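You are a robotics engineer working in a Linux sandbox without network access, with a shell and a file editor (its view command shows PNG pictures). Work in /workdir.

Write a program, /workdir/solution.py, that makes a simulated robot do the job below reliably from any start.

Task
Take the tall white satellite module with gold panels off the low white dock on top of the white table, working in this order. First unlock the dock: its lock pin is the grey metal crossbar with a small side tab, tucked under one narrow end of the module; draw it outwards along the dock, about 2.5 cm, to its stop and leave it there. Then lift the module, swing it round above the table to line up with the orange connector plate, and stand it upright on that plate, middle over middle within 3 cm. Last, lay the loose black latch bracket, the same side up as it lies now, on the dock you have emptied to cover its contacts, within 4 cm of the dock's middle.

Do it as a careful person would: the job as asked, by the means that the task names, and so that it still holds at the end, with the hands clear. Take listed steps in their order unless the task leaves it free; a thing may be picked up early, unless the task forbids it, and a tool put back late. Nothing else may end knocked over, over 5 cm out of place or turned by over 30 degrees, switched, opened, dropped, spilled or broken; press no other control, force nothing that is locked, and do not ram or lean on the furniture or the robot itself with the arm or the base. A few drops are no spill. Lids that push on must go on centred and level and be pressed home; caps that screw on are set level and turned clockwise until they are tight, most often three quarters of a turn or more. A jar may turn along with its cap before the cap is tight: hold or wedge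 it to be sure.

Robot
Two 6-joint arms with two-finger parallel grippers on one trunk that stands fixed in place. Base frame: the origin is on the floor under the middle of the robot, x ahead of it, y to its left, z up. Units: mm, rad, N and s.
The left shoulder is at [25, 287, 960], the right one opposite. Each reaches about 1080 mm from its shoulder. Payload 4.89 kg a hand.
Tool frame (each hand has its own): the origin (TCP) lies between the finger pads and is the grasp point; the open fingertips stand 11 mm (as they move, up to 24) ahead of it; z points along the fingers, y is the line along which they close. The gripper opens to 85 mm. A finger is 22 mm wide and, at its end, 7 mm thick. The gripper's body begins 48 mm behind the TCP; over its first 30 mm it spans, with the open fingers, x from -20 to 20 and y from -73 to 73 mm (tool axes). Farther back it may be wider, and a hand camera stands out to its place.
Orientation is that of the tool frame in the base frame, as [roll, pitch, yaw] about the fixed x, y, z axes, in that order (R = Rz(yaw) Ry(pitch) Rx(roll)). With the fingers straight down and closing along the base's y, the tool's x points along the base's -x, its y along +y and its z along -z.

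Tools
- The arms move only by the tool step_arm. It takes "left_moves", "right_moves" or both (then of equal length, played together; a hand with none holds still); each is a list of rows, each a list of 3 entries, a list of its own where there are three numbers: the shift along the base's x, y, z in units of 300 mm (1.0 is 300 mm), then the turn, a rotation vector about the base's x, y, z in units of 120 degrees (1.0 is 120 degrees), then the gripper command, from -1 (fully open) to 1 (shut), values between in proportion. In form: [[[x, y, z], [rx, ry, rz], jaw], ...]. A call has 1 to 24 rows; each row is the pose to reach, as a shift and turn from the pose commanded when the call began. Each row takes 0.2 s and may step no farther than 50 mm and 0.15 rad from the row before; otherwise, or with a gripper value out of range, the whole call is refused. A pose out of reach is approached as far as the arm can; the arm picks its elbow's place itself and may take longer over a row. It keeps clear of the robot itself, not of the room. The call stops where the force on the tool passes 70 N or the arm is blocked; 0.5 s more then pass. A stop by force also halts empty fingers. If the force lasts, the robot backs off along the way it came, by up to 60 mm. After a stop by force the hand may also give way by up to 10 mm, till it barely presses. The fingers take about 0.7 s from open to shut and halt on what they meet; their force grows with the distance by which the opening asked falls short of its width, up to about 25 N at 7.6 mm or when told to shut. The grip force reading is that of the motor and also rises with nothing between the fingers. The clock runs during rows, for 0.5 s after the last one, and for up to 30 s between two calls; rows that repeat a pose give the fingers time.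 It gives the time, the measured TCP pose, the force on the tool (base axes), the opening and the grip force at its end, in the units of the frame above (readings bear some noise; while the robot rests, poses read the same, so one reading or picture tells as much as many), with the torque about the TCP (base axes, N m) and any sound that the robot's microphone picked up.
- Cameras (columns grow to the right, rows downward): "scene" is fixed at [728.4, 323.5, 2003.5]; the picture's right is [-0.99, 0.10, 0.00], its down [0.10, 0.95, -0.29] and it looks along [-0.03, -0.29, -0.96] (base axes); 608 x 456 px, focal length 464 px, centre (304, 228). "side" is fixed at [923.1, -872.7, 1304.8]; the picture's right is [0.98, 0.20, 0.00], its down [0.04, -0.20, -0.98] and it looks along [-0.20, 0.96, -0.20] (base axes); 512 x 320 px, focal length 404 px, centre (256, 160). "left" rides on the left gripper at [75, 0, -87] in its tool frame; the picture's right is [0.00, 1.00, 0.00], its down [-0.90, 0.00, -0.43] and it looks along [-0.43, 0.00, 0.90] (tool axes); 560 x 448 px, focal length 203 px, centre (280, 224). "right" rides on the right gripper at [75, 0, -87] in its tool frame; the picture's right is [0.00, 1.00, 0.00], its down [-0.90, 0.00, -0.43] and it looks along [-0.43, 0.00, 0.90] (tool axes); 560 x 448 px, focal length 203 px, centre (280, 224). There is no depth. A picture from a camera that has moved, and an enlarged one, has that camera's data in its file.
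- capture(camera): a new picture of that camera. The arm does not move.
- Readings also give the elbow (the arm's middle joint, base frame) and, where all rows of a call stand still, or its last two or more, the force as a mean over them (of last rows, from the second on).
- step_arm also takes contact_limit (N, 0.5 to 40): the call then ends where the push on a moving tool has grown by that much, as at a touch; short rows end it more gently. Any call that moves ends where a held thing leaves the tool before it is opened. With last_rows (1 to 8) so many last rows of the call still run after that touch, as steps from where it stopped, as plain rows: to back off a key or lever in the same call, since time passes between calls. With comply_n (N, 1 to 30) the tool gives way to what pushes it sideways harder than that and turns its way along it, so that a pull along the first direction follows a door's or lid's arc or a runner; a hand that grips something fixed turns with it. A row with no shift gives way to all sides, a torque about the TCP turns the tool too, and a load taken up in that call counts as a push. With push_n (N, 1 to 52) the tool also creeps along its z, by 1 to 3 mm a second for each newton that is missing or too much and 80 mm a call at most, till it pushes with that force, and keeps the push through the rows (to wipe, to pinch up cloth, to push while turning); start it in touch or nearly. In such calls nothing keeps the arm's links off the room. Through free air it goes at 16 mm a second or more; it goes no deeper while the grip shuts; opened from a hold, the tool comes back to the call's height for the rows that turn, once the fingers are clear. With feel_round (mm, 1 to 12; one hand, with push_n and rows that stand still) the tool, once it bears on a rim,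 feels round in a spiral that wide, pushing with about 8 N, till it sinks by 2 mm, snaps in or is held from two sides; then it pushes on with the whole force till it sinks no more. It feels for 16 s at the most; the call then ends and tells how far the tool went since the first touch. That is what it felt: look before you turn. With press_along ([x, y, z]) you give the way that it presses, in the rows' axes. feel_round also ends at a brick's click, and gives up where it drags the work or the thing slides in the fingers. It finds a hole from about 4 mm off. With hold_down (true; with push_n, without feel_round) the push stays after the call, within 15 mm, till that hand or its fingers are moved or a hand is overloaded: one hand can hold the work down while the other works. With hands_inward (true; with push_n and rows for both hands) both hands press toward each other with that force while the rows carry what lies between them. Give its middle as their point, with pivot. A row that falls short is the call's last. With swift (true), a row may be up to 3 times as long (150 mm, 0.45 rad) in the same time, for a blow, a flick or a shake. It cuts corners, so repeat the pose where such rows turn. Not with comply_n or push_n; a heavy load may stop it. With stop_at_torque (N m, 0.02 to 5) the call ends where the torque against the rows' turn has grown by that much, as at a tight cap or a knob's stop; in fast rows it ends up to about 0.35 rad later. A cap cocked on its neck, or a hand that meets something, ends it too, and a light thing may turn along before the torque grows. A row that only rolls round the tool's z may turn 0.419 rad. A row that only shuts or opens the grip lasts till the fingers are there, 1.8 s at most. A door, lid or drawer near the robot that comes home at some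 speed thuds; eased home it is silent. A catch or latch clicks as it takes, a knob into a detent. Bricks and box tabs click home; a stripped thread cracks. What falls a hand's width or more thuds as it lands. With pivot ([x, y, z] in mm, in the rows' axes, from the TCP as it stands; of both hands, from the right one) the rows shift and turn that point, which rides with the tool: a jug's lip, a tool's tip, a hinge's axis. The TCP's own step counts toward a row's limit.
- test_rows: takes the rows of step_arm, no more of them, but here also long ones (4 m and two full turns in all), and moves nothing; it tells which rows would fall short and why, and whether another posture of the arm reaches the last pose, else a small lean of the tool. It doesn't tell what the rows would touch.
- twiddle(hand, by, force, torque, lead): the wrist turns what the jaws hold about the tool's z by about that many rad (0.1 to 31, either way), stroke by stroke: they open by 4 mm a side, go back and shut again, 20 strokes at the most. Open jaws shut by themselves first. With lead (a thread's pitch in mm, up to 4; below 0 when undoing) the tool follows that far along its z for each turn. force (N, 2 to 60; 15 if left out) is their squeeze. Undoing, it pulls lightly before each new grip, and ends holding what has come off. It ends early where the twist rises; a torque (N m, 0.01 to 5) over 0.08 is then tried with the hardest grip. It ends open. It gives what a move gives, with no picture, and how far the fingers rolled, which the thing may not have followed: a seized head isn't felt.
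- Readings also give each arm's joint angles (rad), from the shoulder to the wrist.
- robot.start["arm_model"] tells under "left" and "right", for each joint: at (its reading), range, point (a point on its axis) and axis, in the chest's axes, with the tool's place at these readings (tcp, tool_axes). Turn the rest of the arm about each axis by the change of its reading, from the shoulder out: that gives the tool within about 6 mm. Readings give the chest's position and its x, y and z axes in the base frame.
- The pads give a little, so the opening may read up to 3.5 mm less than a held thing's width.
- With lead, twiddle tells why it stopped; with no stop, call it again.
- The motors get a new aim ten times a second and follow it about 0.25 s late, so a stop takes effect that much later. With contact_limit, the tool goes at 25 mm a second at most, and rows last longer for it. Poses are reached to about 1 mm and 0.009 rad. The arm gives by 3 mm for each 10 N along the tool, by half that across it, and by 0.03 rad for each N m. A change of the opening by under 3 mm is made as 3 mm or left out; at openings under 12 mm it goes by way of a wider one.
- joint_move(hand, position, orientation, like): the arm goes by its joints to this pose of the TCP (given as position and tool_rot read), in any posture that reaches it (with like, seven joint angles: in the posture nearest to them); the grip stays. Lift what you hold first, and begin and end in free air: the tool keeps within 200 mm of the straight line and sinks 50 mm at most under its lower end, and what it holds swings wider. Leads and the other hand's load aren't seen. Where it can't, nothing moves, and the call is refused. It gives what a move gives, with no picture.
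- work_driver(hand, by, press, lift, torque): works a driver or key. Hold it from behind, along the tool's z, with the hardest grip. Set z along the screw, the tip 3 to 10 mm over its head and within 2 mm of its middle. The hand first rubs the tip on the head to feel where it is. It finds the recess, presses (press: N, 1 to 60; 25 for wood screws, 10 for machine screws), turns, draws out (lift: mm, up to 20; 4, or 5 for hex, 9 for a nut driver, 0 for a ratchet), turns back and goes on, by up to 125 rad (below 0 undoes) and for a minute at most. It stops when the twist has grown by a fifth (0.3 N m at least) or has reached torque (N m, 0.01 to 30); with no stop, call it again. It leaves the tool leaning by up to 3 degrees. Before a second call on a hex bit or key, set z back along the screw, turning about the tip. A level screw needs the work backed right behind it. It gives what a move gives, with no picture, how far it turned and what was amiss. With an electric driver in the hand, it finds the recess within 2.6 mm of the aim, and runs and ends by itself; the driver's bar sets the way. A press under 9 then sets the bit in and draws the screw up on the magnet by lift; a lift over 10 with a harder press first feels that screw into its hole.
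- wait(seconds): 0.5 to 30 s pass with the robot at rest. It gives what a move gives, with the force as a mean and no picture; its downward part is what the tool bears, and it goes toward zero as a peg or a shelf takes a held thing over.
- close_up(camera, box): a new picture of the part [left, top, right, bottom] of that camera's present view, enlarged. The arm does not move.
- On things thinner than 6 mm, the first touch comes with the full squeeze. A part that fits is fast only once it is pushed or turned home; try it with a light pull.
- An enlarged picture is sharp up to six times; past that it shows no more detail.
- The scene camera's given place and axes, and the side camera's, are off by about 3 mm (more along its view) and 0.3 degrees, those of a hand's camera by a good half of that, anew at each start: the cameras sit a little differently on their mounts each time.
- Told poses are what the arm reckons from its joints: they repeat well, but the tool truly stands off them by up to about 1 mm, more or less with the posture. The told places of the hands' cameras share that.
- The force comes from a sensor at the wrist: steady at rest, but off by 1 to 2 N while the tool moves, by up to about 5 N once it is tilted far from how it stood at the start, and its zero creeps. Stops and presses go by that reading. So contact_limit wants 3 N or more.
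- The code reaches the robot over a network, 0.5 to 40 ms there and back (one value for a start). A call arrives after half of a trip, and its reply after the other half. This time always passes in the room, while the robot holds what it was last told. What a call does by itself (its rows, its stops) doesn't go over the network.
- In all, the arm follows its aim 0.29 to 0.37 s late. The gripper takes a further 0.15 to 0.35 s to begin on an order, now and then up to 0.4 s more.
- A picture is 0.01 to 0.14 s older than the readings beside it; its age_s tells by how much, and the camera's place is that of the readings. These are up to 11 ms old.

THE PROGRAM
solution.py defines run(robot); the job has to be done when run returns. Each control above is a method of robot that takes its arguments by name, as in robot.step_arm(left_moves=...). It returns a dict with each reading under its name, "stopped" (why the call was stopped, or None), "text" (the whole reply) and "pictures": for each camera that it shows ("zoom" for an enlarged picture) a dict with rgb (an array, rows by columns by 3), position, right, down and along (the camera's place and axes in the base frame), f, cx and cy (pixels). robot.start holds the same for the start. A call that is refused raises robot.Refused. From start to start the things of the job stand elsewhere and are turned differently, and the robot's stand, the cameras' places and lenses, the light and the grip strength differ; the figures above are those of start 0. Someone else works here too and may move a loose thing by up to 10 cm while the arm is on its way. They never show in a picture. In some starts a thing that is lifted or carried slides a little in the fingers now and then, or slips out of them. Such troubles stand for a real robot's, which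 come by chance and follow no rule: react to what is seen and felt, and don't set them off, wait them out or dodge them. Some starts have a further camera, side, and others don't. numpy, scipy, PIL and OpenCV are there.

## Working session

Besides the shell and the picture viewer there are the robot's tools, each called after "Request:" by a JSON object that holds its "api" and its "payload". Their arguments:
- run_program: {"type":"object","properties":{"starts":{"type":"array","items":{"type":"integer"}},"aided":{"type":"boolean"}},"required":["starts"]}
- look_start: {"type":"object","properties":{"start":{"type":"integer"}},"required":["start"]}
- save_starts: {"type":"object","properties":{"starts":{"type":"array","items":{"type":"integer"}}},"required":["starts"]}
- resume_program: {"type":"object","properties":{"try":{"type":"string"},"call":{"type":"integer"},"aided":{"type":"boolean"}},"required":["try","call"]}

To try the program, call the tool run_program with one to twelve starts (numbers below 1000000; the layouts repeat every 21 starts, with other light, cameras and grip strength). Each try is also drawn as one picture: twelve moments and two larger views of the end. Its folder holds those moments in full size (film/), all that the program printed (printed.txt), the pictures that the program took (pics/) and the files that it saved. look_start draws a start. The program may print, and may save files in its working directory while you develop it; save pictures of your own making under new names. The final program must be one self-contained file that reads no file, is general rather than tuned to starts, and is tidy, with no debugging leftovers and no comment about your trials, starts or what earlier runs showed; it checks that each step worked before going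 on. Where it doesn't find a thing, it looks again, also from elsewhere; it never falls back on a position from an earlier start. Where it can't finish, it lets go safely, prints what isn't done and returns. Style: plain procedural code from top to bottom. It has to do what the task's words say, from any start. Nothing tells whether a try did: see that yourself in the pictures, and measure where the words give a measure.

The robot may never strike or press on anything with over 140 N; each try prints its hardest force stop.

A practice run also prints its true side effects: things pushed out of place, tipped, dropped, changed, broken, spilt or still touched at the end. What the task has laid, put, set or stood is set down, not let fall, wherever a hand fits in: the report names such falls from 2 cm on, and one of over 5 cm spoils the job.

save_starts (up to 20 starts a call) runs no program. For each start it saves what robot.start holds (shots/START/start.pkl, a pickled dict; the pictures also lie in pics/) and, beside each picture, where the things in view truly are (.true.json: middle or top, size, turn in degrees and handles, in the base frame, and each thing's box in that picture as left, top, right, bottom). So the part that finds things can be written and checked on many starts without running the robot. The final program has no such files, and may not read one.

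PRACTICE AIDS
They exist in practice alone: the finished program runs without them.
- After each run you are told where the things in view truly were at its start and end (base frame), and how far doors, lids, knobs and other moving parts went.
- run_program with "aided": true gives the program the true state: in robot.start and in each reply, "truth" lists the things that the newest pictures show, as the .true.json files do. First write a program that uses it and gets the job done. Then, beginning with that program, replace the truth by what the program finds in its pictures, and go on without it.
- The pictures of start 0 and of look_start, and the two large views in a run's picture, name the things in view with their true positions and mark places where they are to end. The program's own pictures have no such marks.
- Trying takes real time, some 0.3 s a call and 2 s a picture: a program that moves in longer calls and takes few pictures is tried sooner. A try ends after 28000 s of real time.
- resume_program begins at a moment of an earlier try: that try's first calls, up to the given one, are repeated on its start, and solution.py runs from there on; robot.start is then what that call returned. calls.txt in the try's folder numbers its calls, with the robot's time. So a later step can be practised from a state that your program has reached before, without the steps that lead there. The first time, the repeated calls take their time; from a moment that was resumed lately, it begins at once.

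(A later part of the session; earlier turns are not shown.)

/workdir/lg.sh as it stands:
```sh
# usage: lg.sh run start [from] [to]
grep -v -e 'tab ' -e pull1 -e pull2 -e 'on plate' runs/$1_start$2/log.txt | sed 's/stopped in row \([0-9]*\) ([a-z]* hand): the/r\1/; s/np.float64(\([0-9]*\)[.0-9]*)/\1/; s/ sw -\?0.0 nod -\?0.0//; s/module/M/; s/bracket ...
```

```bash
cd /workdir; f(){ echo "== $1 $2"; sh lg.sh $1 $2 | grep -v -e 'watch' -e ' miss ' -e narrow -e ' why ' -e touch -e rolled | cut -c1-135 | head -$3; }; f 097 477 48; f 098 500 10; f 099 502 14; f 100 493 22; f 101 508 12
```

```text
== 097 477
95s sighting M scene [996.6 163.4 920.0 yaw 85.8] 0.82
103s inspect M L [991.7 160.8 927.1 yaw 88.5 sw 2.3 nod 2.4] 0.56
103s inspect M L [991.7 160.8 927.1 yaw 88.5 sw 2.3 nod 2.4] 0.56
103s inspect askew M L [949.2 160.7 916.0 yaw 85.3 sw -10.9 nod 4.6] 0.52
103s inspect turned M L [988.5 51.3 1048.4 yaw 103.2 sw -170.0 nod -88.4] 0.48
109s sighting M scene [996.6 163.3 920.0 yaw 85.9] 0.82
116s inspect M L [1002.8 173.0 922.3 yaw 90.9 sw 3.8 nod 1.3] 0.44
116s inspect M L [1002.7 167.8 901.8 yaw 85.6 sw -0.0 nod -4.9] 0.38
116s inspect askew M L [954.8 159.8 916.6 yaw 85.4 sw -9.3 nod 4.8] 0.54
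116s inspect turned M L [983.1 40.4 1041.3 yaw -104.7 sw -10.2 nod -88.3] 0.48
116s sighting M scene [980.5 162.9 975.0 yaw 85.7] 0.41
123s sighting M R [486.7 -62.2 975.0 yaw -135.1] 0.41
123s sighting M R [484.9 -60.3 964.0 yaw -135.0] 0.41
162s sighting M L [995.8 168.3 920.0 yaw -94.5] 0.62
198s inspect M L [996.9 168.9 922.0 yaw -94.8 sw -2.2 nod 0.1] 0.71
198s inspect turned M L [983.3 43.4 1046.7 yaw -163.3 sw -69.2 nod -89.7] 1.00
203s sighting plate scene [936.5 360.4 920.0 yaw 31.5] 0.90
203s roll plan (125, 'left', (35, -20, 0, 0), array([0., 0., 0.])) [989.2 125.7 920.0 yaw -94.4]
225s deep L 6.10 | F[-3, 2, -1] op 30.0 N 2.2 
226s bar shut L -1.00 | F[-5, -2, -1] op 25.5 N 34.2 
244s    !! L 7.70  [0.3  0.95 0.37 1.88 2.04 1.78] | F[-1, -1, -3] op 26.0 N 35.5 
244s righted L | F[-1, -1, -3] op 26.0 N 35.5 
254s sighting M scene [997.3 140.7 920.0 yaw -85.5] 0.95
265s inspect M L [993.7 143.2 921.7 yaw -85.5 sw 0.1 nod 0.2] 1.00
271s sighting plate scene [936.5 360.2 920.0 yaw 31.5] 0.90
271s plan (347, [('l', (30, 30, 60, 9))]) None [907.1 79.9 920.0 yaw -57.0]
314s deep L 1.50 | F[-2, -1, -1] op 28.8 N 1.5 r15 force
316s bar shut L -0.50 | F[-2, 0, 2] op 25.5 N 36.7 
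344s stood L [1.1 -1.8 0.5 yaw 0.5 sw 0.1 nod -0.1] | F[0, -1, -10] op 25.2 N 36.9 r5 force 
344s release L [900.6 74.0 911.5 yaw -56.9 sw -8.5 nod 0.5] | F[0, -1, -10] op 25.2 N 36.9 r5 force 
357s inspect M L [903.7 77.8 921.4 yaw -56.5 sw 0.1 nod 0.2] 1.00
363s sighting plate scene [936.5 360.2 920.0 yaw 31.5] 0.91
363s plan (403, [('r', (40, 20, 60, 9))]) None [882.9 35.0 920.0 yaw -27.0]
409s deep R 0.40 | F[2, -1, 2] op 29.1 N 0.1 r13 forc
410s bar shut R 0.90 | F[2, -1, 4] op 27.7 N 36.9 
413s bar shut R -0.50 | F[3, 0, 5] op 26.3 N 36.9 
438s stood R [-0.4 -1.1 0.7 yaw 0.5 sw 0.3 nod 0.1] | F[3, -1, -6] op 26.3 N 37.1 r4 force
438s release R [878.3 20.2 914.1 yaw -26.9 sw -6.6 nod -0.4] | F[3, -1, -6] op 26.3 N 37.1 r4 force
449s inspect M L [881.4 34.1 920.5 yaw -26.6 sw -0.2 nod 0.1] 0.92
455s sighting plate scene [936.4 360.1 920.0 yaw 31.5] 0.91
455s plan (234, [('r', (25, 50, 0, 9)), ('l', (20, 50, 0, 9))]) None [935.0 102.7 920.0 yaw 13.0]
501s deep R 0.50 | F[2, -1, 2] op 28.0 N 0.5 r14 forc
502s bar shut R -0.30 | F[-1, -3, 2] op 24.9 N 36.9 
533s stood R [2.0 1.4 1.5 yaw -0.4 sw -0.2 nod -0.2] | F[2, -2, -4] op 24.4 N 37.2 r5 force
533s release R [935.3 97.1 915.7 yaw 13.4 sw -8.8 nod -0.3] | F[2, -2, -4] op 24.4 N 37.2 r5 force
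547s inspect M L [936.6 104.0 921.0 yaw 12.6 sw -0.3 nod -0.2] 0.98
552s sighting plate scene [936.4 360.2 920.0 yaw 31.5] 0.91
552s plan (70, [('l', (20, 50, 0, 9))]) 0 [931.5 370.1 947.0 yaw 31.5]
== 098 500
91s sighting M scene [889.9 -18.6 920.0 yaw 102.1] 0.80
98s inspect M R [896.4 -23.9 915.6 yaw 101.6 sw -0.6 nod 3.5] 0.48
98s inspect M R [896.4 -23.9 915.6 yaw 101.6 sw -0.6 nod 3.5] 0.48
98s inspect askew M R [867.6 -15.0 921.2 yaw -67.5 sw 3.9 nod 0.9] 0.46
98s inspect turned M R [918.1 -139.1 1046.3 yaw 103.5 sw -178.7 nod -89.8] 1.00
104s sighting plate scene [767.8 229.3 920.0 yaw -46.6] 0.84
104s roll plan (107, 'right', (40, -20, 0, 0), array([0., 0., 0.])) [896.5 -39.3 920.0 yaw -77.8]
120s    !! R 213.70  [ 0.59  0.81  0.66  1.78  2.66 -1.86] | F[1, -2, 0] op 49.3 N 0.1 
121s    !! R 116.20  [ 0.7   0.88  0.65  1.84  2.66 -1.91] | F[0, -1, 0] op 49.3 N 0.1 
122s    !! R 116.40  [ 0.7   0.88  0.65  1.84  2.66 -1.91] | F[0, -1, 0] op 49.3 N 0.0 
== 099 502
96s sighting M scene [811.1 455.5 987.6 yaw -139.0 sw 79.9 nod -7.7] 0.93
105s inspect M L [814.4 456.0 984.1 yaw -139.3 sw 79.6 nod -7.3] 0.95
110s sighting plate scene [752.8 552.5 920.0 yaw -153.6] 0.88
110s roll plan (56, 'left', (30, -60, 0, 0), array([0., 0., 0.])) [845.9 421.1 920.0 yaw -145.3]
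132s deep L 5.60 | F[2, 2, 5] op 28.9 N 0.9 
134s bar shut L 0.90 | F[2, 1, 6] op 26.9 N 33.4 
138s bar shut L 0.10 | F[0, 3, 5] op 26.1 N 34.4 
153s righted L | F[3, 1, 6] op 25.7 N 34.8 
162s sighting M scene [850.5 415.9 920.0 yaw -145.1] 0.93
168s inspect M L [850.2 416.5 919.6 yaw -145.1 sw 0.3 nod 0.0] 1.00
172s sighting plate scene [752.8 552.4 920.0 yaw -153.5] 0.79
172s plan (36, [('l', (25, -10, 0, 9))]) 0 [756.8 542.1 947.0 yaw -153.5]
199s deep L 0.90 | F[-1, 1, 0] op 28.1 N 0.5 r14 force
200s bar shut L -0.60 | F[2, 0, 2] op 24.6 N 34.8 
== 100 493
97s sighting M scene [740.2 -60.2 999.8 yaw -130.3 sw -100.8 nod 4.7] 0.87
109s inspect M R [747.7 -55.9 996.5 yaw -130.3 sw -100.8 nod 5.1] 0.98
115s sighting plate scene [846.7 355.2 920.0 yaw -119.0] 0.85
115s roll plan (398, 'right', (30, 30, 0, 0), array([-66.,   0.,   0.])) [714.1 -26.4 920.0 yaw -136.5]
133s deep R -1.40 | F[4, 0, 3] op 28.4 N 0.4 r9 force
135s bar shut R -0.40 | F[5, 2, 7] op 25.6 N 34.6 
149s    !! R 12.30  [0.39 0.43 1.11 2.05 1.31 2.85] | F[4, 3, 18] op 26.5 N 34.5 
152s    !! R r9 force on the tool changed | F[2, -2, -2] op 26.0 N 35.0 stopped in row 9 (right hand): the force
152s righted R | F[2, -2, -2] op 26.0 N 35.0 r9 force
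161s sighting M scene [757.4 -29.3 920.0 yaw -128.1] 0.87
171s inspect M R [768.0 -10.7 926.6 yaw -128.7 sw 1.6 nod 3.5] 0.85
178s sighting plate scene [846.7 355.3 920.0 yaw -119.0] 0.85
178s plan (26, [('l', (30, 0, 0, 9))]) 0 [855.8 349.1 947.0 yaw -119.0]
207s deep L 0.50 | F[-1, 0, 0] op 28.4 N 0.0 r11 force
208s bar shut L 0.50 | F[-2, 2, 1] op 26.5 N 34.9 
212s bar shut L -0.80 | F[-1, 0, 1] op 25.2 N 34.5 
242s stood L [-1.4 0.3 0.7 yaw -0.0 sw 0.2 nod 0.2] | F[0, -1, -10] op 24.8 N 35.1 r6 force 
242s release L [859.1 357.8 937.9 yaw -119.5 sw -7.9 nod -0.1] | F[0, -1, -10] op 24.8 N 35.1 r6 force 
256s inspect M L [866.8 352.7 946.4 yaw -119.0 sw -0.2 nod -0.1] 1.00
== 101 508
88s sighting M scene [717.0 10.1 920.0 yaw 136.5] 0.86
100s inspect M L [730.6 -1.1 925.3 yaw 140.7 sw 0.1 nod 2.1] 0.49
100s inspect M L [734.5 3.5 922.6 yaw 145.9 sw -0.0 nod -0.7] 0.48
100s inspect askew M L [698.8 -27.9 919.3 yaw 145.4 sw -10.8 nod 4.6] 0.58
100s inspect turned M L [729.4 -9.1 1177.4 yaw 149.0 sw 179.7 nod -2.0] 0.35
112s sighting M scene [717.0 10.1 920.0 yaw 136.6] 0.86
123s inspect M L [730.8 -0.4 925.1 yaw 141.3 sw 0.1 nod 2.0] 0.49
123s inspect M L [735.0 -1.0 924.9 yaw 146.2 sw 0.3 nod 0.1] 0.43
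123s inspect askew M L [693.4 -19.4 918.1 yaw -37.7 sw 10.1 nod -0.5] 0.60
123s inspect turned M L [721.1 9.3 1174.2 yaw 140.6 sw 179.7 nod 1.9] 0.52
134s sighting plate scene [763.4 271.3 920.0 yaw -32.4] 0.96
134s STOPPED no arm can roll the fallen M upright
```

```bash
cd /workdir; ls; ls src; wc -l src/*.py final_094.py; cat mk.sh; cat fin.py
```

```text
__pycache__
ba.py
ba2.py
bs.py
bs.sh
ed.py
fin.py
final_087.py
final_091.py
final_094.py
fs.py
gr.sh
gs.py
lg.sh
lib.py
log.txt
mk.sh
mkt.py
mm.py
o1.py
old
pics
runs
sheet.py
shots
slips.py
sm.sh
solution.py
src
src_086
src_091
src_094
src_v1
start0
summ.py
sv.py
t1.py
t10.py
t11.py
t12.py
t13.py
t14.py
t15.py
t16.py
t17.py
t18.py
t19.py
t2.py
t20.py
t21.py
t22.py
t23.py
t24.py
t25.py
t26.py
t27.py
t28.py
t29.py
t3.py
t30.py
t31.py
t4.py
t5.py
t6.py
t7.py
t8.py
t9.py
util.py
v
vz.py
a_motion.py
b_vision.py
c_find.py
d_plan.py
e_task.py
x_br.py
x_dock.py
x_drop.py
x_grip.py
x_lag.py
x_lie.py
x_n.py
x_peek.py
x_r.py
x_res.py
x_right.py
x_seat.py
x_stand.py
x_views.py
z_log.py
   368 src/a_motion.py
   259 src/b_vision.py
   116 src/c_find.py
   312 src/d_plan.py
   477 src/e_task.py
     7 src/x_br.py
    27 src/x_dock.py
    18 src/x_drop.py
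    35 src/x_grip.py
    18 src/x_lag.py
    15 src/x_lie.py
     3 src/x_n.py
    23 src/x_peek.py
     8 src/x_r.py
    20 src/x_res.py
    14 src/x_right.py
    21 src/x_seat.py
    44 src/x_stand.py
    24 src/x_views.py
    29 src/z_log.py
  1367 final_094.py
  3205 total
cat src/a_motion.py src/b_vision.py src/c_find.py src/d_plan.py src/e_task.py src/z_log.py $@ > solution.py; python3 -c "import ast;ast.parse(open('solution.py').read())"
import ast, re, sys
src = ''.join(open(f'src/{n}.py').read() for n in ('a_motion','b_vision','c_find','d_plan','e_task'))
tree = ast.parse(src)
drop = set()
for node in ast.walk(tree):
    if isinstance(node, ast.Expr) and isinstance(node.value, ast.Call) and getattr(node.value.func, 'id', '') == 'log':
        drop |= set(range(node.lineno, node.end_lineno + 1))
lines = src.split('\n')
out = []
for i, l in enumerate(lines, 1):
    s = l.strip()
    if i in drop or s.startswith(('job.note =', 'rel = inverse(', 'label=(')):
        continue
    out.append(l)
text = '\n'.join(out)
def sub(a, b):
    global text
    assert text.count(a) == 1, (a, text.count(a))
    text = text.replace(a, b)
sub('''def force(job, hand):
    return np.array(job.reading[hand + '_contact_force'])


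''', '')
sub('''    cost, goal, legs = plans[0]
''', '''    _, goal, legs = plans[0]
''')
sub("hand, grip, way, end, goal = plan(job, 'bracket'", "hand, grip, way, end, _ = plan(job, 'bracket'")
text = text.rstrip('\n') + '\n'
ast.parse(text)
open(sys.argv[1] if len(sys.argv) > 1 else 'solution.py', 'w').write(text)
# unused names
t = ast.parse(text)
names = [n.id for n in ast.walk(t) if isinstance(n, ast.Name) and isinstance(n.ctx, ast.Load)]
for n in t.body:
    if isinstance(n, (ast.FunctionDef, ast.ClassDef)) and n.name not in names: print('unused def', n.name)
    if isinstance(n, ast.Assign):
        for x in ast.walk(n.targets[0]):
            if isinstance(x, ast.Name) and x.id not in names: print('unused const', x.id)
    if isinstance(n, (ast.Import, ast.ImportFrom)):
        for a in n.names:
            if (a.asname or a.name) not in names: print('unused import', a.name)
for f in ast.walk(t):
    if isinstance(f, ast.FunctionDef):
        loads = {n.id for n in ast.walk(f) if isinstance(n, ast.Name) and isinstance(n.ctx, ast.Load)}
        stores = {n.id for n in ast.walk(f) if isinstance(n, ast.Name) and isinstance(n.ctx, ast.Store)} | {a.arg for a in f.args.args}
        u = stores - loads - {'_'}
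        if u: print('unused local', f.name, u)
print(len(text.split('\n')), 'lines; longest', max(map(len, text.split('\n'))))
```

```bash
cd /workdir; cat src/e_task.py
```

```text
# ---------------------------------------------------------------- close looks

def nearest_hands(pose):
    return HANDS if pose[1, 3] > 0 else HANDS[::-1]


def wall_view(hand, module):
    """The direction from which a hand best sees the markers in one of the module's walls."""
    across = module[:3, 1] * np.sign(module[:3, 1] @ (ARM_BASE * MIRROR[hand] + 1500 * Z - module[:3, 3]))
    return across + 0.4 * Z + 0.6 * module[:3, 2] * [1, 1, 0]


def inspect(job, name):
    """Measures a thing at rest with a hand's camera. False if it is not where it was thought to be."""
    pose = job.things[name]
    for hand in nearest_hands(pose):
        park(job, OTHER[hand])
        view = (wall_view(hand, pose), 400) if name == 'module' else (np.array([-0.4, 0, 1]), 320, ['module'])
        if viewpoint(job, hand, spot(pose, 0, 0, SIZE[name][2] / 2), *view):
            picture = snap(job, hand, corners(pose, SIZE[name], 25))
            groups = [[guess] for guess in twisted(pose, (0, -3, 3))]
            for span in (21, 54):
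                seen, share = search(picture, name, groups, span, upright=name != 'module' and tilt_of(pose) < 1.5)
                log(job, 'inspect', name, hand, seen, share)
                if share > 0.6:
                    break
            if share < 0.6 and name != 'plate':
                askew, better = askew_fit(picture, name, pose)
                log(job, 'inspect askew', name, hand, askew, better)
                if better > 0.65:
                    seen, share = askew, better
            turned = way_up(picture, seen) if name == 'module' and share > 0.3 else seen
            if turned is not seen:
                seen, share = search(picture, name, [[turned]], 12, upright=False)
                log(job, 'inspect turned', name, hand, seen, share)
            if share > 0.5:
                job.things[name] = standing(name, seen)
            return share > 0.5
    raise Trouble(f'no camera could be brought to the {name}')


def measure(job, name, plausible=lambda pose: True, in_place=lambda job: False):
    """Brings a thing's pose up to date, searching for it if it has moved. If it is then sighted in
    the place where it is to stay, no closer look is needed."""
    poses = sightings(job, name)
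    while not (inspect(job, name) and plausible(job.things[name])):
        job.things[name] = next(poses)
        if in_place(job):
            break
    return job.things[name]


# ---------------------------------------------------------------- step 1: the lock pin

TAB = np.array([84.0, -69.5, 73.0])     # the lock pin's tab in the dock's frame, while locked
PIN_TRAVEL = 26.0


def pin_grip(job):
    """A hand, and its pose for pinching the tab from the side, camera underneath."""
    dock = job.things['dock']
    for slope, hand in product((45, 40, 50, 35, 55), nearest_hands(dock)):
        z = Y * np.sin(np.radians(slope)) - Z * np.cos(np.radians(slope))
        pose = pointing(TAB - 17 * z, z, -Y)
        stations = dock @ np.array([pose @ shift(0, 0, -STAND_OFF), pose, shift(PIN_TRAVEL + 9) @ pose])
        if arm_room(job, hand, stations, ['dock', 'module']).min() > 4:
            return hand, pose
    raise Trouble('no arm reaches the lock pin')


def unlock(job):
    hand, pose = pin_grip(job)
    dock = job.things['dock']
    park(job, OTHER[hand])
    drawn = 0.0
    for short in (0, 3, -2, 5):
        grip = dock @ shift(drawn) @ pose @ shift(0, 0, -short)
        job.jaw[hand] = 40
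        travel(job, hand, grip @ shift(0, 0, -STAND_OFF))
        follow(job, hand, [grip @ shift(0, 0, -20)], 20)
        follow(job, hand, [grip], 4, contact_limit=6)
        set_jaw(job, hand, 0)
        squeeze = job.reading[hand + '_finger_force']
        log(job, 'tab', hand)
        at_stop = False
        if 4.5 < opening(job, hand) < 12:
            follow(job, hand, [shift(*(PIN_TRAVEL - 6 - drawn) * dock[:3, 0]) @ tool(job, hand)], 4, contact_limit=20)
            log(job, 'pull1', hand)
            at_stop = not follow(job, hand, [shift(*14 * dock[:3, 0]) @ tool(job, hand)], 1, contact_limit=5)
            drawn = spot(inverse(dock) @ tool(job, hand))[0] - TAB[0]
            at_stop = at_stop and drawn > PIN_TRAVEL - 5 and 4.5 < opening(job, hand) < 12
            log(job, 'pull2', hand, drawn)
        if at_stop:     # the tab may spring back as the pinch ends, so one finger pushes it home
            set_jaw(job, hand, 18)
            follow(job, hand, [shift(*10 * dock[:3, 0]) @ tool(job, hand)], 1, contact_limit=3)
            log(job, 'pull2 nudge', hand, spot(inverse(dock) @ tool(job, hand))[0] - TAB[0] - drawn)
        set_jaw(job, hand, 36)
        follow(job, hand, [tool(job, hand) @ shift(0, 0, -STAND_OFF)], 20)
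        if at_stop:
            job.grips = {'module': module_grips(squeeze), 'bracket': bracket_grips()}
            return
    raise Trouble('the lock pin is not drawn to its stop')


# ---------------------------------------------------------------- carrying

# The hanging module would swing aside at a touch that the wrist cannot feel, so only the bracket feels its way.
GAIT = {'module': dict(pace=22), 'bracket': dict(pace=10, contact_limit=15)}


def open_for(job, hand, name, grip):
    """Readies the hand for a grip: its fingers open as it travels."""
    job.load, job.width = name, grip.width
    job.jaw[hand] = min(grip.width + 22, 85)


def holds(job, hand):
    return abs(opening(job, hand) - job.width) < 9


def carry(job, hand, way, pace, **options):
    """Moves the held thing. False if it has left the fingers."""
    if not follow(job, hand, way, pace, **options) and holds(job, hand):
        raise Trouble(f'the arm was stopped while carrying the {job.load}')
    return holds(job, hand)


def progress(job, hand, way):
    """The number of the way's pose that the tool is nearest to."""
    return np.linalg.norm((way - tool(job, hand)) * [200, 200, 200, 1], axis=(1, 2)).argmin()


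def transfer(job, hand, way):
    """Carries the held thing along its way, and on higher up if it is stopped. If that does
    not help, it is brought back. False if it has not arrived."""
    if follow(job, hand, way, **GAIT[job.load]) or not holds(job, hand):
        return holds(job, hand)
    log(job, 'blocked', hand)
    done = progress(job, hand, way)
    way = np.array([*way[:done + 1], *shift(0, 0, 25) @ np.array([tool(job, hand), *way[done:]])])
    if follow(job, hand, way[done + 1:], 10, contact_limit=15) or not holds(job, hand):
        return holds(job, hand)
    log(job, 'blocked again', hand)
    carry(job, hand, way[max(progress(job, hand, way) - 1, 0)::-1], 10, contact_limit=30)
    return False


def release(job, hand):
    """Lets go and backs away."""
    set_jaw(job, hand, min(job.width + 22, 85))
    job.holder = None
    here = tool(job, hand)
    follow(job, hand, [here @ shift(0, 0, -STAND_OFF) if job.load == 'module' else shift(0, 0, 45) @ here], 15)


def put_down(job, hand):
    """Sets down what the hand still holds, right where it is, and lets go."""
    if job.holder and holds(job, hand):
        follow(job, hand, [shift(0, 0, -160) @ tool(job, hand)], 4, contact_limit=4)
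        if job.load == 'module':
            roll_upright(job, hand, EDGE)
    release(job, hand)


# ---------------------------------------------------------------- step 2: the module

def lean_of(pose):
    """By how much the module's top leans towards its +y (its swing) and towards its +x (its nod)."""
    return np.degrees([np.arctan2(-pose[2, 1], pose[2, 2]), -np.arcsin(pose[2, 0])])


def grip_bar(job, hand, grip, stand):
    """Shuts the fingers on the module's bar, as deep as they go. False if they do not sit well."""
    pose, inward = stand @ grip.pose, stand[:3, :3] @ grip.inward
    open_for(job, hand, 'module', grip)
    travel(job, hand, stand @ grip.take[0])
    follow(job, hand, [pose @ shift(0, 0, -22)], 20)
    if not follow(job, hand, [shift(*-7 * inward) @ pose], 4, contact_limit=5):
        log(job, 'early touch', hand)
        return False
    set_jaw(job, hand, grip.width + 2.5)
    log(job, 'narrow', hand)
    follow(job, hand, [shift(*7 * inward) @ pose], 1, contact_limit=6)
    log(job, 'deep', hand, round(inward @ gap(pose, tool(job, hand))[0], 1))
    for _ in range(4):
        set_jaw(job, hand, 0)
        log(job, 'bar shut', hand, round(opening(job, hand) - grip.width, 1))
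        if opening(job, hand) < grip.width + 0.2:
            return holds(job, hand)
        job.jaw[hand] = grip.width + 4
        here = tool(job, hand)
        send(job, hand, [here] * 4 + [shift(*-inward * (1 + 1.3 * (opening(job, hand) - grip.width))) @ here])
    return False


def take_module(job, hand, grip):
    """Takes the module by its bar, tips it and lifts it. False if it is not held."""
    stand = job.things['module']
    if not grip_bar(job, hand, grip, stand):
        return False
    job.holder, job.in_hand = hand, inverse(grip.pose)
    swing, nod = lean_of(stand)
    righted = level(*spot(stand, *EDGE) + 1.3 * abs(nod) * Z, yaw_of(stand)) @ shift(*-EDGE)
    way = [righted @ pose for pose in grip.take[2:-1] if lean_of(pose @ job.in_hand)[0] > swing]
    return carry(job, hand, [*way, lifted(grip, stand) @ grip.carried], 5, contact_limit=30)


def watch(job, hand, grip, with_plate):
    """The other hand's look at the held module, and at the plate under it: their poses as that camera
    sees them (None for a thing that is not there)."""
    held, plate = tool(job, hand) @ job.in_hand, job.things['plate']
    wanted = [corners(held, SIZE['module'], 30)] + [corners(plate, SIZE['plate'], 15)] * with_plate
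    picture = snap(job, OTHER[hand], np.vstack(wanted))
    nods = [held @ about(BAR, grip.pose[:3, 1], nod) for nod in (0, -3, 3, -6, 6, -9, 9, -13, 13)]
    groups = [[nod @ leaning(BAR, swing) for swing in range(-10, 23, 2)] for nod in nods]
    module, share = search(picture, 'module', groups, 12, upright=False)
    rel = inverse(tool(job, hand) @ inverse(grip.pose)) @ module
    log(job, 'watch', 'module', hand, module, share, 'slid', np.round(spot(rel, *BAR) - BAR, 1), round(lean_of(rel)[0], 1))
    if share < 0.5:
        return None, None
    job.in_hand = inverse(tool(job, hand)) @ module
    if not with_plate:
        return module, None
    picture['in_front'] = corners(module, (215, 112, 250))
    for span, twists in ((21, (-3, 0, 3)), (102, range(-20, 21, 5))):
        seen, share = search(picture, 'plate', [twisted(plate, twists)], span)
        log(job, 'watch', 'plate', hand, seen, share)
        if share > 0.65:
            break
    if share < 0.45 or abs(seen[2, 3] - TABLE) > 12:
        return module, None
    job.things['plate'] = level(*seen[:2, 3], TABLE, yaw_of(seen))
    return module, seen


def look_at_seat(job, hand, grip, end, goal):
    """The held module's pose in the frame of its seat on the plate, or else of its end pose on the table."""
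    module, plate = watch(job, hand, grip, goal is not None)
    if module is None or goal is not None and plate is None:
        return None
    return inverse(end if goal is None else level(*plate[:3, 3], yaw_of(plate)) @ SEATS[goal][0]) @ module


def line_up(job, hand, grip, end, goal, edge, over, play):
    """Brings the held module's lowest edge over its place, shifted by over, to within play.
    Gives the module's pose in that place's frame, or None."""
    for looks in range(8):
        off = look_at_seat(job, hand, grip, end, goal)
        if off is None:
            break
        miss = np.add(edge, over) + 75 * abs(off[2, 0]) * Z - spot(off, *edge)
        log(job, 'miss', hand, np.round(miss, 1), round(-yaw_of(off), 1))
        limit = play * (1 + looks / 7)
        twist = -yaw_of(off) if abs(yaw_of(off)) > 0.6 * limit else 0
        if not twist and np.all(np.abs(miss) < limit * np.array([1.5, 1, 3])):
            return off
        aim = tool(job, hand) @ job.in_hand @ inverse(off) @ shift(*miss) @ about(spot(off, *edge), Z, twist) @ off
        poses = [aim @ about(BAR, X, more) @ inverse(job.in_hand) for more in range(0, 13, 4)]
        poses = [pose for pose in poses if arm_room(job, hand, pose, ['module'], ['module']) > 0]
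        if not poses or not carry(job, hand, poses[:1], 10):
            break
    return None


def roll_upright(job, hand, edge):
    """Rolls the module upright about the edge it has landed on, and lets it bear on its foot.
    Gives the way the hand rolled."""
    here = tool(job, hand)
    module = here @ job.in_hand
    swing, nod = lean_of(module)
    pivot = np.add(edge, [75 * np.sign(nod), 0, 0])
    leans = np.linspace((swing, nod), 0, 9)
    rolls = [module @ inverse(leaning(pivot, swing, nod)) @ leaning(pivot, *lean) @ inverse(module) for lean in leans]
    way, bar = np.array(rolls) @ here, spot(module, *BAR)
    if arm_room(job, hand, np.array([*way, way[-1] @ shift(0, 0, -STAND_OFF)]), ['module'], ['module']).min() < 0:
        way = [shift(*spot(roll, *bar) - bar) @ here for roll in rolls]
        log(job, 'plain roll')
    follow(job, hand, way, 6)
    log(job, 'rolled', hand)
    follow(job, hand, [shift(0, 0, -7) @ tool(job, hand)], 1, contact_limit=5)
    return list(way)


def stand_module(job, hand, grip, end, goal):
    """Stands the hovering module at its end pose, on a seat of the plate or on the table, under the other
    hand's eye. It hangs aslant, so it is landed on its lowest edge and rolled upright. False if that fails."""
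    edge, aside, height, play = {None: (EDGE, 0, 14, 4), 0: ((0, 42, 0), 0, 27, 1.5)}.get(goal, (EDGE, 1, 12, 1.5))
    job.things['module'] = tool(job, hand) @ job.in_hand
    ahead = joints(hand, end @ np.array(grip.put))
    if not viewpoint(job, OTHER[hand], spot(end, 0, 0, 120), wall_view(OTHER[hand], end), 430, others=ahead):
        log(job, 'no viewpoint')
        return False
    for along in (0, 2.5, -2.5, 5, -5):
        off = line_up(job, hand, grip, end, goal, edge, (along, aside, height), play)
        if off is None:
            return False
        way = [tool(job, hand)]
        seat = way[0] @ job.in_hand @ inverse(off)
        drop = spot(off, *edge)[2] - 75 * abs(off[2, 0])
        in_air = (follow(job, hand, [shift(0, 0, 5 - drop) @ way[0]], 2, contact_limit=4)
                  and follow(job, hand, [shift(0, 0, -10 - drop) @ way[0]], 0.7, contact_limit=3))
        log(job, 'touch', hand, round(tool(job, hand)[2, 3] - way[0][2, 3] + drop, 1))
        landed = not in_air and way[0][2, 3] - tool(job, hand)[2, 3] > drop - 7
        if landed and watch(job, hand, grip, False)[0] is not None:
            way += roll_upright(job, hand, edge)
            module = watch(job, hand, grip, False)[0]
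            off = None if module is None else inverse(seat) @ module
            log(job, 'stood', hand, off)
            if off is not None and tilt_of(off) < 4 and abs(off[2, 3]) < 7 and abs(off[1, 3]) < (8 if goal else 20):
                job.things['module'] = end
                return True
        if not holds(job, hand) or not carry(job, hand, way[::-1], 6):
            return False
    return False


def right_module(job):
    """Rolls the module back onto its foot after a fall, and looks where it stands then."""
    hand, grip, hinge, poses = plan_roll(job)
    log(job, 'roll plan', job.note, poses[-1])
    park(job, OTHER[hand])
    if grip_bar(job, hand, grip, poses[0] @ hinge):
        follow(job, hand, poses @ hinge @ grip.pose, 8, contact_limit=30)
        log(job, 'righted', hand)
        job.things['module'] = tool(job, hand) @ inverse(hinge @ grip.pose)
    release(job, hand)
    locate(job, 'module')


def module_is_seated(job):
    pose = inverse(job.things['plate']) @ job.things['module']
    log(job, 'module on plate', pose)
    lined_up = abs(wrap(2 * yaw_of(pose))) < 20
    return np.hypot(*pose[:2, 3]) < 24 and 18 < pose[2, 3] < 52 and tilt_of(pose) < 4 and lined_up


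def move_module(job):
    """Takes the module to the plate, and takes it again from wherever it lands if it slips out."""
    prices, fell = [cost for _, cost in SEATS], False

    def seats():
        return [(job.things['plate'] @ pose, price) for (pose, _), price in zip(SEATS, prices)]

    for _ in range(10):
        start = measure(job, 'module')
        if module_is_seated(job) and not fell:
            return
        plate_in_view = box_distance(spot(start @ MIDDLE)[None] * [1, 1, 0] + TABLE * Z, job.things['plate'], SIZE['plate']) > 40
        if plate_in_view:
            locate(job, 'plate')
        if tilt_of(start) > 50:
            right_module(job)
            continue
        hand, grip, way, end, goal = plan(job, 'module', seats())
        log(job, 'plan', job.note, goal, end)
        park(job, OTHER[hand])
        held = take_module(job, hand, grip)
        for _ in range(4):
            held = held and transfer(job, hand, way)
            before = job.things['plate']
            if not held or stand_module(job, hand, grip, end, goal) or not holds(job, hand):
                break
            log(job, 'back', hand)
            park(job, OTHER[hand])
            held = transfer(job, hand, way[::-1])
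            job.things['module'] = start
            if held:
                if plate_in_view:
                    locate(job, 'plate')
                if goal is not None and np.linalg.norm(gap(before, job.things['plate'])[0]) < 15:
                    prices[goal] += 100
                _, _, way, end, goal = plan(job, 'module', seats(), (hand, grip))
                log(job, 'plan', job.note, goal, end)
                park(job, OTHER[hand])
        else:
            raise Trouble('the module cannot be stood on the plate')
        log(job, 'release', hand, tool(job, hand) @ inverse(grip.carried))
        fell = job.holder and not holds(job, hand)
        if job.things['module'] is end:
            release(job, hand)
        else:
            put_down(job, hand)
            grip.cost += 10
            locate(job, 'module')
    raise Trouble('the module is not standing on the plate')


# ---------------------------------------------------------------- step 3: the bracket

def take_bracket(job, hand, grip):
    """Takes the bracket after a last look at it, and lifts it. False if it is not held."""
    stand = job.things['bracket']
    open_for(job, hand, 'bracket', grip)
    travel(job, hand, stand @ grip.take[0])
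    picture = snap(job, hand, corners(stand, SIZE['bracket'], 25))
    seen, share = search(picture, 'bracket', [[stand]], 15)
    log(job, 'last look', hand, inverse(stand) @ seen, share)
    if share < 0.5:
        return False
    stand = shift(*gap(stand, seen)[0][:2]) @ stand
    deeper = 5 if tilt_of(stand) > 3 else 0
    pose = stand @ shift(0, 0, -deeper) @ grip.pose
    follow(job, hand, [stand @ shift(0, 0, 30) @ grip.pose], 20)
    follow(job, hand, [pose], 4, contact_limit=5)
    if np.linalg.norm(gap(tool(job, hand), pose)[0]) > 6 + deeper:
        log(job, 'early touch', hand, np.round(gap(tool(job, hand), pose)[0], 1))
        return False
    set_jaw(job, hand, 0)
    log(job, 'waist shut', hand)
    if not holds(job, hand):
        return False
    job.holder = hand
    up = lifted(grip, stand)
    return carry(job, hand, [shift(*gap(stand, up)[0]) @ pose, up @ grip.pose], 8)


def bracket_is_laid(job):
    pose = inverse(job.things['dock']) @ job.things['bracket']
    log(job, 'bracket on dock', pose)
    return np.hypot(*pose[:2, 3]) < 27 and pose[2, 3] > 55 and tilt_of(pose) < 6 and abs(pose[0, 0]) > 0.75


def move_bracket(job):
    """Takes the bracket to the dock, and takes it again from wherever it lands if it slips out."""
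    for _ in range(14):
        measure(job, 'bracket', in_place=bracket_is_laid)
        if bracket_is_laid(job):
            return
        hand, grip, way, end, goal = plan(job, 'bracket', [(job.things['dock'] @ pose, cost) for pose, cost in BEDS])
        log(job, 'plan', job.note, goal, end)
        park(job, OTHER[hand])
        if take_bracket(job, hand, grip) and transfer(job, hand, way):
            follow(job, hand, [shift(0, 0, -5) @ end @ grip.pose], 2, contact_limit=4)
            log(job, 'laid', hand, np.round(gap(end @ grip.pose, tool(job, hand))[0], 1))
            job.things['bracket'] = end
            release(job, hand)
        else:
            put_down(job, hand)
            grip.cost += 10
            locate(job, 'bracket')
    raise Trouble('the bracket is not lying on the dock')


# ---------------------------------------------------------------- the job

def survey(job):
    """Finds the things. The dock is hidden under the module, which stands squarely on it."""
    for name in ('module', 'plate', 'bracket'):
        locate(job, name)
    clutter(job)
    module = measure(job, 'module', lambda pose: tilt_of(pose) < 4 and abs(pose[2, 3] - DOCKED) < 10)
    job.things['dock'] = level(*module[:2, 3], TABLE, yaw_of(module))


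def run(robot):
    job = begin(robot)
    steps = [(survey, 'find the things'),
             (unlock, 'unlock the dock'),
             (move_module, 'stand the module on the plate'),
             (move_bracket, 'lay the bracket on the dock'),
             (move_module, 'check that the module still stands on the plate')]
    try:
        while steps:
            steps[0][0](job)
            steps.pop(0)
    except (Trouble, robot.Refused) as trouble:
        print(f'Stopped: {trouble}. Not done:', '; '.join(text for _, text in steps))
        log(job, 'STOPPED', trouble)
    try:
        if job.holder:
            put_down(job, job.holder)
        for hand in HANDS:
            park(job, hand)
    except (Trouble, robot.Refused) as trouble:
        print(f'The arms are not parked: {trouble}')
```

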